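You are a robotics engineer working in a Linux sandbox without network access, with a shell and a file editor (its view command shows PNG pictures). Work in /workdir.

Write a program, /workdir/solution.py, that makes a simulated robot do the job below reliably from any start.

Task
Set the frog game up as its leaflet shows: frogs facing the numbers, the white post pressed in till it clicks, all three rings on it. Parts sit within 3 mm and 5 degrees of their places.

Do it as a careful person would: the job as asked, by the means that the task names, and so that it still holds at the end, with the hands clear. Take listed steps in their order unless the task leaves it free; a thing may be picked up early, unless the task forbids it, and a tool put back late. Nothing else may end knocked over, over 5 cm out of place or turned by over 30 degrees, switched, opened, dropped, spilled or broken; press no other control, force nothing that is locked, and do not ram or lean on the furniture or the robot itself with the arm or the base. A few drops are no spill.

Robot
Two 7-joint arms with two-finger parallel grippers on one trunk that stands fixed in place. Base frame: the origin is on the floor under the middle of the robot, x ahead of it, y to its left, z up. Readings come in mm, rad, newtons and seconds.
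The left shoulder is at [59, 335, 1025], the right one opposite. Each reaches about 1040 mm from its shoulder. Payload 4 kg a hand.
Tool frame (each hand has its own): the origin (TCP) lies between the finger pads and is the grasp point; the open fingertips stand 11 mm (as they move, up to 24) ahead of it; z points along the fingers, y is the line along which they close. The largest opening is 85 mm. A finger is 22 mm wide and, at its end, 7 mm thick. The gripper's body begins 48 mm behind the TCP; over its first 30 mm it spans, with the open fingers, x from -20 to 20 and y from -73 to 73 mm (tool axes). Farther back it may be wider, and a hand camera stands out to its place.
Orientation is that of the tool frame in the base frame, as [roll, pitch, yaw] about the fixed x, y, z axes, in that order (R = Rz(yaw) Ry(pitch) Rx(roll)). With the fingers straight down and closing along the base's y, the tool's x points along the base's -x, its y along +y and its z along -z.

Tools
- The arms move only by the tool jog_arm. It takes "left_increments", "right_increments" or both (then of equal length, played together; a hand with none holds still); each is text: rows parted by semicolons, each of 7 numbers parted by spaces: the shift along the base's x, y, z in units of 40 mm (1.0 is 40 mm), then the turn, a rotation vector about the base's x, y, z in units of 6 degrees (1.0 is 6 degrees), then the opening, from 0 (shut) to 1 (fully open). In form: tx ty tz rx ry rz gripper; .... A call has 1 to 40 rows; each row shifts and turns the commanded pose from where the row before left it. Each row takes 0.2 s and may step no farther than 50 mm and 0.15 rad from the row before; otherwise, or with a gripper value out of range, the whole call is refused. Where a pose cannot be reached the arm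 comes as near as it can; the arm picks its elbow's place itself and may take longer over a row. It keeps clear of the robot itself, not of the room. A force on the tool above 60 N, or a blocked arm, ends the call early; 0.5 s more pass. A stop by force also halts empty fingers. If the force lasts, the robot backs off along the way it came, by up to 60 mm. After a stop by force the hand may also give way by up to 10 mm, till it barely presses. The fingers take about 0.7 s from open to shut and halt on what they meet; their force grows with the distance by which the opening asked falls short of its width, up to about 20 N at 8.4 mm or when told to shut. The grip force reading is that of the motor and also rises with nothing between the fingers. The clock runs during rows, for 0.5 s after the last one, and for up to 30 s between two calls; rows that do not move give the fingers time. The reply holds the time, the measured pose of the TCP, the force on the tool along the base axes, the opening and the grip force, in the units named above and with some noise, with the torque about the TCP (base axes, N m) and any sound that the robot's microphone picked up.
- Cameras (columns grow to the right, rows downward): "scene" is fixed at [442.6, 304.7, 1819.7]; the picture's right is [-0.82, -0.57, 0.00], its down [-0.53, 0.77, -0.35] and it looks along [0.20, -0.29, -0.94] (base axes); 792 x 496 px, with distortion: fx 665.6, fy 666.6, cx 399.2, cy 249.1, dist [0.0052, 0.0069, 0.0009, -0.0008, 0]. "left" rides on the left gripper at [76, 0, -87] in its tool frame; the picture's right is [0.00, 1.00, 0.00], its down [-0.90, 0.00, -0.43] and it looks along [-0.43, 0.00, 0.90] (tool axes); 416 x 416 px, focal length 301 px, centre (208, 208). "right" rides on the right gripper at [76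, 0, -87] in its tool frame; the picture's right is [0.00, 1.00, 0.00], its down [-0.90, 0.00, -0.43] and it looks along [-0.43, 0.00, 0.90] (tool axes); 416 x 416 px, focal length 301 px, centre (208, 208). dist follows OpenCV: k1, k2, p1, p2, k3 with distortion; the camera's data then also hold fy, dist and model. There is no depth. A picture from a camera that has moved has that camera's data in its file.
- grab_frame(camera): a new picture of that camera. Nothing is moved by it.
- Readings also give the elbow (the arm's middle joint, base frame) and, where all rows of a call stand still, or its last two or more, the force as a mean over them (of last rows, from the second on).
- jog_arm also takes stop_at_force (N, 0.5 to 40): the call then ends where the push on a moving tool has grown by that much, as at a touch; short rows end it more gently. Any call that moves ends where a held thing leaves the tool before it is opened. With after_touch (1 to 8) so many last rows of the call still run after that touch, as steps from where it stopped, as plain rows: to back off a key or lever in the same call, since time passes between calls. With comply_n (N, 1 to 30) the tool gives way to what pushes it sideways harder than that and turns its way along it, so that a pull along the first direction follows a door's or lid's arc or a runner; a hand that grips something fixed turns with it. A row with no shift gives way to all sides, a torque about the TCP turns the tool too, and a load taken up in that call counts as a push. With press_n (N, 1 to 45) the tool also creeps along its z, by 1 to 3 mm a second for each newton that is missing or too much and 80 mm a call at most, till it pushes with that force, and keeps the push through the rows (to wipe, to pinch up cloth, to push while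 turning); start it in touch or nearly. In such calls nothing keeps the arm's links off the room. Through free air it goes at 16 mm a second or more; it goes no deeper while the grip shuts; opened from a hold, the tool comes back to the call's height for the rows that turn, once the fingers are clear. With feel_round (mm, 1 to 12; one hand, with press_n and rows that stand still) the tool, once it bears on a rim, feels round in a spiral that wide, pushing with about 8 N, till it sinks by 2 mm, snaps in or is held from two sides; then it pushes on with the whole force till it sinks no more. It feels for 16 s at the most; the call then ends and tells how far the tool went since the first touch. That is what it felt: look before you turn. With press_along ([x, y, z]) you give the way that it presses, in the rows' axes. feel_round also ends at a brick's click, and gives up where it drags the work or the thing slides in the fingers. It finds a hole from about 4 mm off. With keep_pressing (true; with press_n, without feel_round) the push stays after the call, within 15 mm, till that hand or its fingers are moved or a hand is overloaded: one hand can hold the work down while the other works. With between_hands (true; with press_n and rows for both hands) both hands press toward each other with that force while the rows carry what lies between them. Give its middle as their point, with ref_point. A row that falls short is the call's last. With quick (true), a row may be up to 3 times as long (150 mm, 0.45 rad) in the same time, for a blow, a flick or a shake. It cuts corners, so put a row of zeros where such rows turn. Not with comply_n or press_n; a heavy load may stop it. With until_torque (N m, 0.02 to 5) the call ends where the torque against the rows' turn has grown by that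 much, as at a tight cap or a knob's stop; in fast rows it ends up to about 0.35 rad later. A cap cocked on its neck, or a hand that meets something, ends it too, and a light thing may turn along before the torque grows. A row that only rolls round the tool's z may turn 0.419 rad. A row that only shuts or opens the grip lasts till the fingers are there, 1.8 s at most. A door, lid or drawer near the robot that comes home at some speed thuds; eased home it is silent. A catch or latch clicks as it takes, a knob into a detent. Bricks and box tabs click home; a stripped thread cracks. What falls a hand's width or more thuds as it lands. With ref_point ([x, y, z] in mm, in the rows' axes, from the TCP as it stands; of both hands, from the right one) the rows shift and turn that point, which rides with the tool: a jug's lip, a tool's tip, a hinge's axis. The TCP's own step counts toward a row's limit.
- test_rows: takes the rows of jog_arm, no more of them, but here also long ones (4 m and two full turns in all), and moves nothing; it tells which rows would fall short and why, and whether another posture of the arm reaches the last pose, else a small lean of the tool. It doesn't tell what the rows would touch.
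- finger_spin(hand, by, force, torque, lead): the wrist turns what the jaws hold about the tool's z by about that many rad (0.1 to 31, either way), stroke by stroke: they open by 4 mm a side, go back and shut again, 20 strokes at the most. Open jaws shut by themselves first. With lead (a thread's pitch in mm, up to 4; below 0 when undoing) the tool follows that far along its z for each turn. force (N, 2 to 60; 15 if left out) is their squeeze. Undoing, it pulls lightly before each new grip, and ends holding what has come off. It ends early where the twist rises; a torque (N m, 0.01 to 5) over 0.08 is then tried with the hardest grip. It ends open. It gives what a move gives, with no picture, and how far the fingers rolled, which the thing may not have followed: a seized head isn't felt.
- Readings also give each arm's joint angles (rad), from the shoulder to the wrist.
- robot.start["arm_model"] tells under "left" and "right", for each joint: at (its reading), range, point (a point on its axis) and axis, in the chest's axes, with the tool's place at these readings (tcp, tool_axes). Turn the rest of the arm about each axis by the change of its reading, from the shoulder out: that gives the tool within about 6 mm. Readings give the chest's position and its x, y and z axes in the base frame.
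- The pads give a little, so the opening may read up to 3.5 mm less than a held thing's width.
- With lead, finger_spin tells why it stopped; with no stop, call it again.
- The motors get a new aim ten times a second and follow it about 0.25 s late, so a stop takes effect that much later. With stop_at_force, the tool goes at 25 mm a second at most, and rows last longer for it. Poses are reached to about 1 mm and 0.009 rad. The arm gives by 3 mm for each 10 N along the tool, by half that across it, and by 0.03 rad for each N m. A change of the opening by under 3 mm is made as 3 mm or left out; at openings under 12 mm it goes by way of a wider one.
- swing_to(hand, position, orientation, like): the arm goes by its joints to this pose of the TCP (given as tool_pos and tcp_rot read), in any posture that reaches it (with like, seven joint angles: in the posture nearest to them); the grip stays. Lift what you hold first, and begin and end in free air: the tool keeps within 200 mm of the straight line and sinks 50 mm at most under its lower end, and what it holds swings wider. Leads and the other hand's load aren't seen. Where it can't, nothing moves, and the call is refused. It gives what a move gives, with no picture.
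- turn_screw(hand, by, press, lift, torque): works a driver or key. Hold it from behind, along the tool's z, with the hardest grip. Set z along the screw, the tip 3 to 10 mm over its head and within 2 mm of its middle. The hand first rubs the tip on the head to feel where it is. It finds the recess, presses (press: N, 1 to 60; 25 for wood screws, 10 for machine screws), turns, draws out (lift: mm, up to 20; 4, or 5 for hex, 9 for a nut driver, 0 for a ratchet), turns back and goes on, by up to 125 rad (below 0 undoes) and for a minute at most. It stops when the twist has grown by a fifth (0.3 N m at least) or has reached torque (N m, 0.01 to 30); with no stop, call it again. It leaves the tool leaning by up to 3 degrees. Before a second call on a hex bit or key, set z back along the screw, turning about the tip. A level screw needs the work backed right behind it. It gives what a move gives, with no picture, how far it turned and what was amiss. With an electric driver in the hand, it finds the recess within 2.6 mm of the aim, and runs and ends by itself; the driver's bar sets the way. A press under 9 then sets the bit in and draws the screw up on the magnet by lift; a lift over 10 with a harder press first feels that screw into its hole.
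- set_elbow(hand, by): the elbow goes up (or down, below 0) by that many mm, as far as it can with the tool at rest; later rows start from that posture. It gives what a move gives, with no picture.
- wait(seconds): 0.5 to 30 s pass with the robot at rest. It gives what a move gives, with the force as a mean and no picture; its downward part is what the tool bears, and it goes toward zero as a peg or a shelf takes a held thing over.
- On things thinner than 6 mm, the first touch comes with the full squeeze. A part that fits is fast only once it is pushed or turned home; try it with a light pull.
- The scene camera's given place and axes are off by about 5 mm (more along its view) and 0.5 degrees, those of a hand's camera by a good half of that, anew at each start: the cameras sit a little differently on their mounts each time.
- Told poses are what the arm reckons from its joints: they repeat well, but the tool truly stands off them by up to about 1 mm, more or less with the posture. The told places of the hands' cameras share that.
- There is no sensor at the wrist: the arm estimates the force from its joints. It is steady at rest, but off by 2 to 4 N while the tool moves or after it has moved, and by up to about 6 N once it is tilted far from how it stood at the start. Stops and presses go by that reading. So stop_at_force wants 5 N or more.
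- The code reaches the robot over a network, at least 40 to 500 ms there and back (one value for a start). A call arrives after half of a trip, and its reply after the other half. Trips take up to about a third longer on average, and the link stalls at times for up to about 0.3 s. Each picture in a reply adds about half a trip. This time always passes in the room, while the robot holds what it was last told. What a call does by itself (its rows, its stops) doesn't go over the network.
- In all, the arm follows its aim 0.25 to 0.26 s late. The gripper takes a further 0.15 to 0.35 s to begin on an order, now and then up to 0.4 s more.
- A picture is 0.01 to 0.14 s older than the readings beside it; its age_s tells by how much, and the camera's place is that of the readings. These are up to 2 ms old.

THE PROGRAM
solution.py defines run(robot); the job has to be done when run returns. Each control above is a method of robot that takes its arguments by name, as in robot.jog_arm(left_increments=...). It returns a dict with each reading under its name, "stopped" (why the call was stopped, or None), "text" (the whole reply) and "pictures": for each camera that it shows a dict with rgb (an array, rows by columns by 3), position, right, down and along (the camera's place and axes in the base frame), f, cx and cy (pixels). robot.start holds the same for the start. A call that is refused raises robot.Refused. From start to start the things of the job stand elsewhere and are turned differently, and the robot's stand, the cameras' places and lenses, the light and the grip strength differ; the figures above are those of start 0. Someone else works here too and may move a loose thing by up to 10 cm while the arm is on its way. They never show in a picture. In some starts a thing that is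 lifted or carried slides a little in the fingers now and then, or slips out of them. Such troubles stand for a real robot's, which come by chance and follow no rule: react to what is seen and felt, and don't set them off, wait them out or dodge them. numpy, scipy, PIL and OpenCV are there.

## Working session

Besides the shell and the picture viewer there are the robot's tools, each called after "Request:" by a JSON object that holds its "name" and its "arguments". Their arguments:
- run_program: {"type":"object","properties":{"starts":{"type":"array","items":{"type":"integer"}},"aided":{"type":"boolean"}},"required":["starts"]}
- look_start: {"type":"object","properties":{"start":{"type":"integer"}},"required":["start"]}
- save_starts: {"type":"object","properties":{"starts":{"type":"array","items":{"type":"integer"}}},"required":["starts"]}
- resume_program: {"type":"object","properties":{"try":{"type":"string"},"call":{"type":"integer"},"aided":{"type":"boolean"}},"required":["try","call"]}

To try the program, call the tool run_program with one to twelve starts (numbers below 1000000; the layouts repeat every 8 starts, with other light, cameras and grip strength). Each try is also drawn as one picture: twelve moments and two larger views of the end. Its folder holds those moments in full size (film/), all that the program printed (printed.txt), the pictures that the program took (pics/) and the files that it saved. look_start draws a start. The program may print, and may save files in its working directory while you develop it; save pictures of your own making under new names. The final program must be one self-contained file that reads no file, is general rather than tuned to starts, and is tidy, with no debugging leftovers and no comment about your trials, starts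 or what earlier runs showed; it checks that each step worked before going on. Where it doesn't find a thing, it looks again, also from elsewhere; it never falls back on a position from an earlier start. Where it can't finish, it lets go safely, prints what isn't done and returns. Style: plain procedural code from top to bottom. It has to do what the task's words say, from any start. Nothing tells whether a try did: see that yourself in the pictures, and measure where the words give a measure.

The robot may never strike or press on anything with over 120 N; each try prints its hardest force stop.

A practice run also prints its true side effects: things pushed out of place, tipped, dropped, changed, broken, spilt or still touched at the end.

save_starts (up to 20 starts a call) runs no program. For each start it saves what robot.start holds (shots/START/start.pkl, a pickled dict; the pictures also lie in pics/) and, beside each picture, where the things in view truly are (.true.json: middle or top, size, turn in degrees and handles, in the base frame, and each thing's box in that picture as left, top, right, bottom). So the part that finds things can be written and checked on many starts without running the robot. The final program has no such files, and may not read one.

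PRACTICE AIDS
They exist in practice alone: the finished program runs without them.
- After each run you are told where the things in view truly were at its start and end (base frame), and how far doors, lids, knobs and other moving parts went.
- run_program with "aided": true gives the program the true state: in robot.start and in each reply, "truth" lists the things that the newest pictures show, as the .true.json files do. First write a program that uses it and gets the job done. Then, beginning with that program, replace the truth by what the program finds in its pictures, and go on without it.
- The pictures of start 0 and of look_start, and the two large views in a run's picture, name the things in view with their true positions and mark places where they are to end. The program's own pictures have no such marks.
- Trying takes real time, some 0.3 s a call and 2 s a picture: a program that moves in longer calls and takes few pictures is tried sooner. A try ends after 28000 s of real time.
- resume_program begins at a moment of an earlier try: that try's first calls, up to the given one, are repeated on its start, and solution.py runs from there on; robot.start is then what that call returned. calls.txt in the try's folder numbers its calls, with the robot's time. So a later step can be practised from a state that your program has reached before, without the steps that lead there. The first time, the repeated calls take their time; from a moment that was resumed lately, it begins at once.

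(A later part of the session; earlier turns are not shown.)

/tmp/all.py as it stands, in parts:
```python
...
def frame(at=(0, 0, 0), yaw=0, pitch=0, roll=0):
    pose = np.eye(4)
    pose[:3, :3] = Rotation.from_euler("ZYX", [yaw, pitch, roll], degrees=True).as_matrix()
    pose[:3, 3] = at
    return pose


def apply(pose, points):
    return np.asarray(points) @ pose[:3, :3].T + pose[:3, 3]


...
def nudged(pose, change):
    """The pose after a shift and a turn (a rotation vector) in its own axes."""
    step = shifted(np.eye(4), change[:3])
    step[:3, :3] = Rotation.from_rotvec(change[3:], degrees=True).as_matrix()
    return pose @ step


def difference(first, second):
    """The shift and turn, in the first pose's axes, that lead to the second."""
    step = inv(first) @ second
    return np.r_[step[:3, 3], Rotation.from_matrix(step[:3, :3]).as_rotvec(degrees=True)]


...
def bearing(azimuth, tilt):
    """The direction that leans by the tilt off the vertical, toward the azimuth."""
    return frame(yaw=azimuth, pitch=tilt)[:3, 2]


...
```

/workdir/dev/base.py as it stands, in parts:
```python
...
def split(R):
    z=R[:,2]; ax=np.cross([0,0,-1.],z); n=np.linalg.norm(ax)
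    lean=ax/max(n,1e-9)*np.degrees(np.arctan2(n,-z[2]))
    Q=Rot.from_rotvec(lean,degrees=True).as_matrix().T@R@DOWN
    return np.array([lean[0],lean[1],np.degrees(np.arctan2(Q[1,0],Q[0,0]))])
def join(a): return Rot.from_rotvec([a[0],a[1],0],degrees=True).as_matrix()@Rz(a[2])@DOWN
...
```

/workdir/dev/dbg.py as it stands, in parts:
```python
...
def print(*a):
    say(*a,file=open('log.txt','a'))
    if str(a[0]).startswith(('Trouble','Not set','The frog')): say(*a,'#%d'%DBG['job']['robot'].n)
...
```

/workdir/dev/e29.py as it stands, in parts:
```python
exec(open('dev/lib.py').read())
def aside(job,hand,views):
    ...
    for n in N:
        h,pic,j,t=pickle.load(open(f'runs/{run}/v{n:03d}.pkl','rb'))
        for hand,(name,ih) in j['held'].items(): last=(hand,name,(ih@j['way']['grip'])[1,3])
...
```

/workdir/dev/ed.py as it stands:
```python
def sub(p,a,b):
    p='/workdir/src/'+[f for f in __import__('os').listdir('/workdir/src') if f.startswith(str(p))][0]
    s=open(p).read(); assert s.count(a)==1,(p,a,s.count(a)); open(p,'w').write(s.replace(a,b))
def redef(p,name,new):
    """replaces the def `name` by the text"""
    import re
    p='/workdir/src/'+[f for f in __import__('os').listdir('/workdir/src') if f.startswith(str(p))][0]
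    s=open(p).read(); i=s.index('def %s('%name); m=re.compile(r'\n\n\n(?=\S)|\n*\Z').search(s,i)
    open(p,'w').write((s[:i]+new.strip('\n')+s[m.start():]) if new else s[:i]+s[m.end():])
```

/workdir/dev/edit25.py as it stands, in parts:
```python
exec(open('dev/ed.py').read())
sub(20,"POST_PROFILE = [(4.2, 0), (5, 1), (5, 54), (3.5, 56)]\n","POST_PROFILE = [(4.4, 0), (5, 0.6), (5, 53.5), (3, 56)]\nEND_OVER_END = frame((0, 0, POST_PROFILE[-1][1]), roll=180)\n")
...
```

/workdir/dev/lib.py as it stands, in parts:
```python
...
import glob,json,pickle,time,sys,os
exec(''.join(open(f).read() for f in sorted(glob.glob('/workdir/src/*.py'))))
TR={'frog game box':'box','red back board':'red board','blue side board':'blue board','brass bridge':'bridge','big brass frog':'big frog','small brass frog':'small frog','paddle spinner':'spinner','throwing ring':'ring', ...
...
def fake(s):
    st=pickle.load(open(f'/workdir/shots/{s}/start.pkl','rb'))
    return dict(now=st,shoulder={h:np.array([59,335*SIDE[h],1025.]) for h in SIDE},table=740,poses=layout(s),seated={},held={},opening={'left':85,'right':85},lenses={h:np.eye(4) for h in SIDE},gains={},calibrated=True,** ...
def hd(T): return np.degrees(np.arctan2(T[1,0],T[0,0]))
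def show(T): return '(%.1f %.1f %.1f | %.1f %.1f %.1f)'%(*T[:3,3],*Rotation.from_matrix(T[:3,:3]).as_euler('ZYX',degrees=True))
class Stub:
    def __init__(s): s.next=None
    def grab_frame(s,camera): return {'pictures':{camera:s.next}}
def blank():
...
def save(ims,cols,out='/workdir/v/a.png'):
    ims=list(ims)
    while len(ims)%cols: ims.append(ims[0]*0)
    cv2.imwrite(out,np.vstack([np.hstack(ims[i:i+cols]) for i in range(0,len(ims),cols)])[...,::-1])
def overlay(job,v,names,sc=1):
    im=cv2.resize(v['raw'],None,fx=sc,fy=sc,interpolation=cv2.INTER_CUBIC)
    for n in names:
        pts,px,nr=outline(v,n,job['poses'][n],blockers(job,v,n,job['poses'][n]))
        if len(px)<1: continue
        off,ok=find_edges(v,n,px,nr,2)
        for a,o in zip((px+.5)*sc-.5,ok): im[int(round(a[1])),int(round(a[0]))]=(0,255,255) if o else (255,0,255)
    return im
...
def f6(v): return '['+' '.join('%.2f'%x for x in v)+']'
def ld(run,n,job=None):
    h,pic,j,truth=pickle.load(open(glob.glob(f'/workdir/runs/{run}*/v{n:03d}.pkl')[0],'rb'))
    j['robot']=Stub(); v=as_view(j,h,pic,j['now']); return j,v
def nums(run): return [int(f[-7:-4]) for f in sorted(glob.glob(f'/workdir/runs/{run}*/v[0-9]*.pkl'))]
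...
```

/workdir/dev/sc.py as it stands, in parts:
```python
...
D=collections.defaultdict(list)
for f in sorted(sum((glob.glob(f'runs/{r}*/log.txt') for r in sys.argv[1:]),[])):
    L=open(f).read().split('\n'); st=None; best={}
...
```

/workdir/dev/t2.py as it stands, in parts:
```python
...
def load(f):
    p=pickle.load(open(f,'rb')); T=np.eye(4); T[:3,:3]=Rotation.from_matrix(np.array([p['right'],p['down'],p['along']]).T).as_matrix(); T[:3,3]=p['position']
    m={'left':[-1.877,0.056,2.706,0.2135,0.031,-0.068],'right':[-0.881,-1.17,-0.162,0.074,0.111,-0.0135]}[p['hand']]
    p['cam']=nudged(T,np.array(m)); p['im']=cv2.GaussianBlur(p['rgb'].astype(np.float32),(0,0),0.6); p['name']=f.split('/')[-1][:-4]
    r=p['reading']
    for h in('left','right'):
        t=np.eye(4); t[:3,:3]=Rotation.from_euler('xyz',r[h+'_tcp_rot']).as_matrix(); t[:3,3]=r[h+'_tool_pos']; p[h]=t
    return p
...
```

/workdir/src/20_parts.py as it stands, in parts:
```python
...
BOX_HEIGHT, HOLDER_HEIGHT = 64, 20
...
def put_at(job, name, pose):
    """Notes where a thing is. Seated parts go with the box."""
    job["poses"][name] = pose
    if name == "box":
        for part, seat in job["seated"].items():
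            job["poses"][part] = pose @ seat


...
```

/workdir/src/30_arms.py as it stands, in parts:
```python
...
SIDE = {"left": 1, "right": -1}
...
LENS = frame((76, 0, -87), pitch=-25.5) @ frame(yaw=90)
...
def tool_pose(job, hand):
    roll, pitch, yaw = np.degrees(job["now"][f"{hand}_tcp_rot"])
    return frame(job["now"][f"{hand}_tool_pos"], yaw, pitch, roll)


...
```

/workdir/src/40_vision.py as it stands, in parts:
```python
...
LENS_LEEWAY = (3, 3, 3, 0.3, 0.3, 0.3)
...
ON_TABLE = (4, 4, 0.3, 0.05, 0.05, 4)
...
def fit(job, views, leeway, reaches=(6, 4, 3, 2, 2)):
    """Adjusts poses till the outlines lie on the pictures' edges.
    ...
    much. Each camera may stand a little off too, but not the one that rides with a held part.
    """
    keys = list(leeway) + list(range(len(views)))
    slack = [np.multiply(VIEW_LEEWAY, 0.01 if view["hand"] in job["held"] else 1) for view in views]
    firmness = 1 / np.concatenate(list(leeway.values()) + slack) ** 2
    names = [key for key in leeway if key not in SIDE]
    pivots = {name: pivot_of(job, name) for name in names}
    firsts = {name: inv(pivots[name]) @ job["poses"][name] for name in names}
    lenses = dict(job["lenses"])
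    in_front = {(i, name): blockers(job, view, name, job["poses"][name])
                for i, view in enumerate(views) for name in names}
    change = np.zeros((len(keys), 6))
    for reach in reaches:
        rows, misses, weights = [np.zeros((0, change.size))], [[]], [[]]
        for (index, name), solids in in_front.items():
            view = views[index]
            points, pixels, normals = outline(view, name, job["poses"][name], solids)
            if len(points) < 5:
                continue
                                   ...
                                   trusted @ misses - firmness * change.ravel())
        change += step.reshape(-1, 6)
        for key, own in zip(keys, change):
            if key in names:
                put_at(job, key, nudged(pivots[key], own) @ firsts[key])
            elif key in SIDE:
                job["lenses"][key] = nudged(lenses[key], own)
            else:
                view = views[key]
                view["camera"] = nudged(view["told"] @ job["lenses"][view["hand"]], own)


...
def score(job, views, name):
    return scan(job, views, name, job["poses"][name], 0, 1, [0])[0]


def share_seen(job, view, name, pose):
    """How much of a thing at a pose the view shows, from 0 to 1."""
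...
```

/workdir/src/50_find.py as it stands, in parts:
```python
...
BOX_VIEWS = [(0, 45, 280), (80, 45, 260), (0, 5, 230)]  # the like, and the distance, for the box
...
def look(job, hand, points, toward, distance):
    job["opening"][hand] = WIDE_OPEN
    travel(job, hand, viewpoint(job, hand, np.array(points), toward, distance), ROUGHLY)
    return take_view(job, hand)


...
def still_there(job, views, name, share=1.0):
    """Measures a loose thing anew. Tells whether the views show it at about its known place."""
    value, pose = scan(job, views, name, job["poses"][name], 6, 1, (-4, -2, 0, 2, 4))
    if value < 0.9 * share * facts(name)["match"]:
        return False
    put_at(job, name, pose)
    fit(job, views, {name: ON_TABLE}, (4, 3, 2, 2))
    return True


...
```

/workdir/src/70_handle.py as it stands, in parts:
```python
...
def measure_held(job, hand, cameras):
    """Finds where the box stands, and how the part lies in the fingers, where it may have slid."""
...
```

```bash
cd /workdir && cat > dev/edit26.py <<'EOF'
exec(open('dev/ed.py').read())
sub(40,'''    lenses = dict(job["lenses"])
''','''    lenses = dict(job["lenses"])
    mounts = [view["camera"] @ inv(lenses[view["hand"]]) for view in views]
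''')
sub(40,'''                view = views[key]
                view["camera"] = nudged(view["told"] @ job["lenses"][view["hand"]], own)
''','''                views[key]["camera"] = nudged(mounts[key] @ job["lenses"][views[key]["hand"]], own)
''')
redef(50,'calibrate','''
def centre_lens(job, hand, views):
    """Shifts a lens sideways till the fingers in its pictures mirror each other about the TCP."""
    tcp, focus = inv(LENS @ job["lenses"][hand])[:3, 3], views[0]["focus"]
    column, row = tcp[:2] / tcp[2] * focus + views[0]["centre"]
    strip = np.log(np.median([view["rgb"][int(row) - 20:int(row) + 50] for view in views], 0) + 30)
    shift = min(range(-40, 41), key=lambda by: abs(strip - np.roll(strip[:, ::-1], by, 1)).mean())
    aside = (column - (strip.shape[1] - 1 + shift) / 2) * tcp[2] / focus
    job["lenses"][hand] = job["lenses"][hand] @ frame((aside, 0, 0))


def calibrate(job, views):
    """Measures the table's height and how the cameras sit on the hands, from views of the box."""
    middle = [apply(job["poses"]["box"], (-10, 0, 0))]
    for view in views:
        view["camera"] = view["told"]
    for hand, (azimuth, tilt, distance) in product(SIDE, BOX_VIEWS):
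        views.append(look(job, hand, middle, bearing(180 - azimuth * SIDE[hand], tilt), distance))
    leeway = dict(box=(5, 5, 10, 0.02, 0.02, 3), left=LENS_LEEWAY, right=LENS_LEEWAY)
    fit(job, views, leeway, (10, 8, 6, 4, 3, 2, 2))
    for hand in SIDE:
        centre_lens(job, hand, [view for view in views if view["hand"] == hand])
    job["table"] = job["poses"]["box"][2, 3] - BOX_HEIGHT
    job["poses"] = {"box": job["poses"]["box"]}
    job["calibrated"] = True
''')
sub(50,'''    fit(job, views, {name: ON_TABLE}, (4, 3, 2, 2))
''','''    fit(job, views, {name: ON_TABLE}, (6, 4, 3, 2, 2) if name == "box" else (4, 3, 2, 2))
''')
EOF
python dev/edit26.py
cat > dev/m1.py <<'EOF'
"""m1.py SRC RUN...: replays the measures of held parts"""
import sys
src=open('dev/lib.py').read().replace('/workdir/src/',f'/workdir/{sys.argv[1]}/'); exec(src)
class Seq:
    def grab_frame(s,camera):
        h,pic,j=s.q.pop(0); assert h==camera; return {'pictures':{h:pic}}
for run in sorted(sum((glob.glob(f'runs/{r}*') for r in sys.argv[2:]),[])):
    run=run.split('/')[1]; N=nums(run); R={n:pickle.load(open(f'runs/{run}/v{n:03d}.pkl','rb'))[:3] for n in N}
    job=ld(run,N[12])[0]
    if 'centre_lens' in globals():
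        views=[ld(run,n)[1] for n in N[:12]]
        for h in SIDE: centre_lens(job,h,[v for v in views if v['hand']==h])
    L=job['lenses']; out=[]; prev=None; i=0
    while i<len(N):
        n=N[i]; h,pic,j=R[n]; i+=1
        if h not in j['held'] or not j['way']['seats']:
            if not j['held']: prev=None
            continue
        q=[R[n]]
        if n+1 in R: q.append(R[n+1]); i+=1
        j=dict(j,lenses=dict(L),robot=Seq()); j['robot'].q=q; name=j['held'][h][0]
        if prev: j['held'][h]=prev['held'][h]; put_at(j,'box',prev['poses']['box']); put_at(j,name,tool_pose(j,h)@j['held'][h][1])
        else: out.append([name[:3]+name[-1]+h[0]+str(n)])
        was=inv(j['poses']['box']@j['way']['end'])@j['poses'][name]
        try: measure_held(j,h,[x[0] for x in q])
        except RuntimeError as e: out[-1].append(str(e)); continue
        now=inv(j['poses']['box']@j['way']['end'])@j['poses'][name]
        if prev: out[-1].append('d%.1f'%norm(now[:3,3]-was[:3,3]))
        if now[2,3]<5: out[-1].append('SEAT %.1f %.1f'%(norm(now[:2,3]),now[2,3]))
        prev=j
    print(run,' | '.join(' '.join(o) for o in out)); sys.stdout.flush()
EOF
(python dev/m1.py bak/src_028 028_start57 028_start53 028_start54 023_start41 > /tmp/a.txt & python dev/m1.py src 028_start57 028_start53 028_start54 023_start41 > /tmp/b.txt; wait); cat /tmp/a.txt; echo; cat /tmp/b.txt
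```

```text
023_start41 sma2l57 d0.7 d0.2 SEAT 0.3 1.1 | sma1l83 d2.0 d1.4 SEAT 0.3 0.8 | biggl111 d0.2 d0.3 SEAT 0.3 0.2 | spirl138 d0.4 d0.3 SEAT 1.1 0.3 | bri2r165 d0.3 d0.6 SEAT 0.4 0.7 | bri1r192 d0.5 d1.0 SEAT 0.8 0.7 | reddl219 d0.4 d0.6 SEAT 0.4 0.3 | blu2r246 d0.6 d1.7 SEAT 0.6 -0.2 | blu1r274 d0.3 d1.6 SEAT 1.0 -0.8 | postr302 d0.6 | rin3l332 d0.3 | rin2l356 d0.4 | rin1l380 d1.9
028_start53 sma2l56 d0.4 d0.4 SEAT 0.6 1.0 | sma1l82 d0.3 d0.9 SEAT 0.4 0.3 | biggl108 d0.4 d0.2 SEAT 0.3 0.4 | spirl134 d0.9 d0.7 SEAT 1.5 -0.0 | bri1r161 d0.7 d0.2 SEAT 0.4 0.9 | bri2r188 d0.5 d0.3 SEAT 0.5 0.6 | reddl215 d0.4 d1.4 SEAT 0.3 0.1 | blu2r242 d0.3 d1.7 SEAT 0.4 -0.1 | blu1r270 d1.2 d1.2 SEAT 0.3 -0.2 | postr298 d0.6 | rin2l328 d0.5 | rin3l352 d0.4 | rin1l376 d0.5
028_start54 sma1l57 d1.4 d0.4 SEAT 1.0 0.6 | sma2l85 d0.7 d1.1 SEAT 0.3 0.9 | biggl111 d0.5 d0.5 SEAT 0.6 0.2 | spirl139 d0.2 d0.4 SEAT 0.9 0.1 | bri1r166 d0.5 d0.7 SEAT 0.2 0.7 | bri2r192 d0.1 d0.4 SEAT 0.3 0.6 | reddr218 d0.5 d1.2 SEAT 0.4 0.1 | blu1r248 d1.4 d1.5 SEAT 0.2 -0.2 | blu2r276 d0.3 d0.5 SEAT 0.4 0.6 | postr302 d0.4 | rin3l332 d0.7 | rin1l356 d0.6 | rin2l380 d0.2
028_start57 sma2l59 d0.5 d0.4 SEAT 0.1 1.2 | sma1l85 d2.0 d1.6 SEAT 0.9 1.2 | biggl112 d0.3 d2.9 SEAT 2.4 0.4 | spirl138 d0.3 d0.3 SEAT 0.8 0.2 | bri2r165 d2.2 d0.5 SEAT 1.5 -0.9 | bri1r194 d0.8 d2.2 SEAT 3.7 3.0 the bridge 1 does not lie in the fingers as it should d7.8 d1.8 SEAT 3.0 2.4 | reddl269 d0.5 d0.3 SEAT 0.7 1.4 | blu1r296 d1.1 d0.8 SEAT 0.6 0.1 | blu2r322 d0.9 d1.1 SEAT 0.4 0.3 | postr348 d1.2 | rin3l378 d1.7 | rin2l402 d0.7 | rin1l426 d0.5

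023_start41 sma2l57 d0.4 d0.2 SEAT 0.3 1.2 | sma1l83 d2.0 d1.4 SEAT 0.2 0.9 | biggl111 d0.3 d0.3 SEAT 0.4 0.2 | spirl138 d0.4 d0.2 SEAT 1.2 0.2 | bri2r165 d0.3 d0.5 SEAT 0.5 0.6 | bri1r192 d0.6 d1.1 SEAT 0.9 0.7 | reddl219 d0.3 d0.6 SEAT 0.4 0.2 | blu2r246 d0.6 d1.8 SEAT 0.6 -0.3 | blu1r274 d0.3 d1.9 SEAT 1.1 -0.2 | postr302 d1.0 | rin3l332 d0.3 | rin2l356 d0.7 | rin1l380 d1.2
028_start53 sma2l56 d0.4 d0.7 SEAT 0.5 1.0 | sma1l82 d0.4 d0.9 SEAT 0.5 0.4 | biggl108 d0.4 d0.2 SEAT 0.3 0.4 | spirl134 d0.9 d0.6 SEAT 1.4 0.0 | bri1r161 d0.5 d0.2 SEAT 0.6 0.9 | bri2r188 d0.4 d0.3 SEAT 0.4 0.6 | reddl215 d0.5 d1.5 SEAT 0.2 0.1 | blu2r242 d0.4 d1.8 SEAT 0.4 -0.1 | blu1r270 d0.1 d0.9 SEAT 0.4 -0.4 | postr298 d0.7 | rin2l328 d0.6 | rin3l352 d0.3 | rin1l376 d0.6
028_start54 sma1l57 d1.3 d0.3 SEAT 1.0 0.6 | sma2l85 d2.8 d1.7 SEAT 0.3 0.9 | biggl111 d0.5 d0.5 SEAT 0.6 0.3 | spirl139 d0.2 d0.4 SEAT 0.9 0.1 | bri1r166 d0.5 d0.7 SEAT 0.2 0.7 | bri2r192 d0.3 d0.4 SEAT 0.4 0.7 | reddr218 d0.5 d1.2 SEAT 0.4 0.2 | blu1r248 d0.9 d1.4 SEAT 0.4 -0.1 | blu2r276 d0.3 d0.5 SEAT 0.3 0.6 | postr302 d0.5 | rin3l332 d0.4 | rin1l356 d0.4 | rin2l380 d0.1
028_start57 sma2l59 d0.4 d1.0 SEAT 0.8 1.4 | sma1l85 d0.3 d1.5 SEAT 0.8 1.2 | biggl112 d0.2 d0.2 SEAT 0.6 0.3 | spirl138 d0.3 d0.3 SEAT 0.9 0.2 | bri2r165 d0.8 d0.5 SEAT 0.8 0.4 | bri1r194 d4.1 d2.7 SEAT 9.7 4.9 the bridge 1 does not lie in the fingers as it should d9.2 d3.2 SEAT 8.4 2.1 | reddl269 d0.5 d0.3 SEAT 0.8 1.0 | blu1r296 d0.7 d1.9 SEAT 2.6 1.8 | blu2r322 d1.0 d1.1 SEAT 0.7 0.5 | postr348 d0.4 | rin3l378 d1.0 | rin2l402 d0.2 | rin1l426 d0.3
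```

```bash
cd /workdir && cat > dev/m2.py <<'EOF'
exec(open('dev/lib.py').read())
run=sys.argv[1]; n=int(sys.argv[2]); N=nums(run); job=ld(run,N[12])[0]; views=[ld(run,k)[1] for k in N[:12]]
for h in SIDE: centre_lens(job,h,[v for v in views if v['hand']==h])
L=job['lenses']
j,v1=ld(run,n); _,v2=ld(run,n+1); views=[v1,v2]; j['lenses']=L; hand=v1['hand']; name=j['held'][hand][0]
for v in views: v['camera']=v['told']@L[v['hand']]
def st(t): print(t,'box',show(j['poses']['box']),'part',f6(difference(tool_pose(j,hand),j['poses'][name]@j['way']['grip'])),'cam',f6(difference(v2['told']@L[v2['hand']],v2['camera'])),['%.2f %.2f'%(score(j,[v],'box'),score(j,[v],name)) for v in views])
st('start'); print([share_seen(j,v,'box',j['poses']['box']) for v in views])
f0=fit
def fit(job,vs,*a):
    if job is j: st('  before fit %d'%len(vs))
    f0(job,vs,*a)
    if job is j: st('  after fit')
r0=refined
def refined(*a):
    r=r0(*a); print('  refined %.2f'%r[0],f6(difference(tool_pose(j,hand),r[1]@j['way']['grip']))); return r
it=iter(views); take_view=lambda job,c:next(it)
measure_held(j,hand,[v['hand'] for v in views])
save([overlay(j,v,['box',name],2) for v in views],2)
EOF
python dev/m2.py 028_start57 194
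```

```text
start box (677.6 -30.5 804.6 | 10.6 0.0 0.0) part [-0.37 0.00 -0.01 0.00 0.22 -0.00] cam [0.00 0.00 0.00 0.00 0.00 0.00] ['0.53 0.28', '0.55 0.08']
[np.float64(0.3333333333333333), np.float64(0.55)]
  before fit 1 box (680.6 -31.5 804.6 | 10.6 0.0 0.0) part [-0.37 0.00 -0.01 0.00 0.22 -0.00] cam [0.00 0.00 0.00 0.00 0.00 0.00] ['0.19 0.28', '0.72 0.08']
  after fit box (676.6 -34.1 805.3 | 10.5 -0.0 -0.1) part [-0.37 0.00 -0.01 0.00 0.22 -0.00] cam [0.63 0.98 0.78 -0.18 0.06 0.07] ['0.16 0.28', '0.77 0.05']
  refined 0.37 [0.19 -1.13 -1.39 0.52 -0.13 -0.04]
  refined 0.38 [-8.82 -1.13 -3.37 0.38 16.50 -0.04]
  before fit 2 box (676.6 -34.1 805.3 | 10.5 -0.0 -0.1) part [0.19 -1.13 -1.39 0.52 -0.13 -0.04] cam [0.63 0.98 0.78 -0.18 0.06 0.07] ['0.15 0.48', '0.77 0.08']
  after fit box (677.7 -33.3 805.9 | 10.5 -0.2 -0.1) part [0.27 -1.25 -1.53 0.52 0.01 0.23] cam [0.23 0.36 1.63 -0.14 0.02 0.04] ['0.33 0.50', '0.76 0.10']
```

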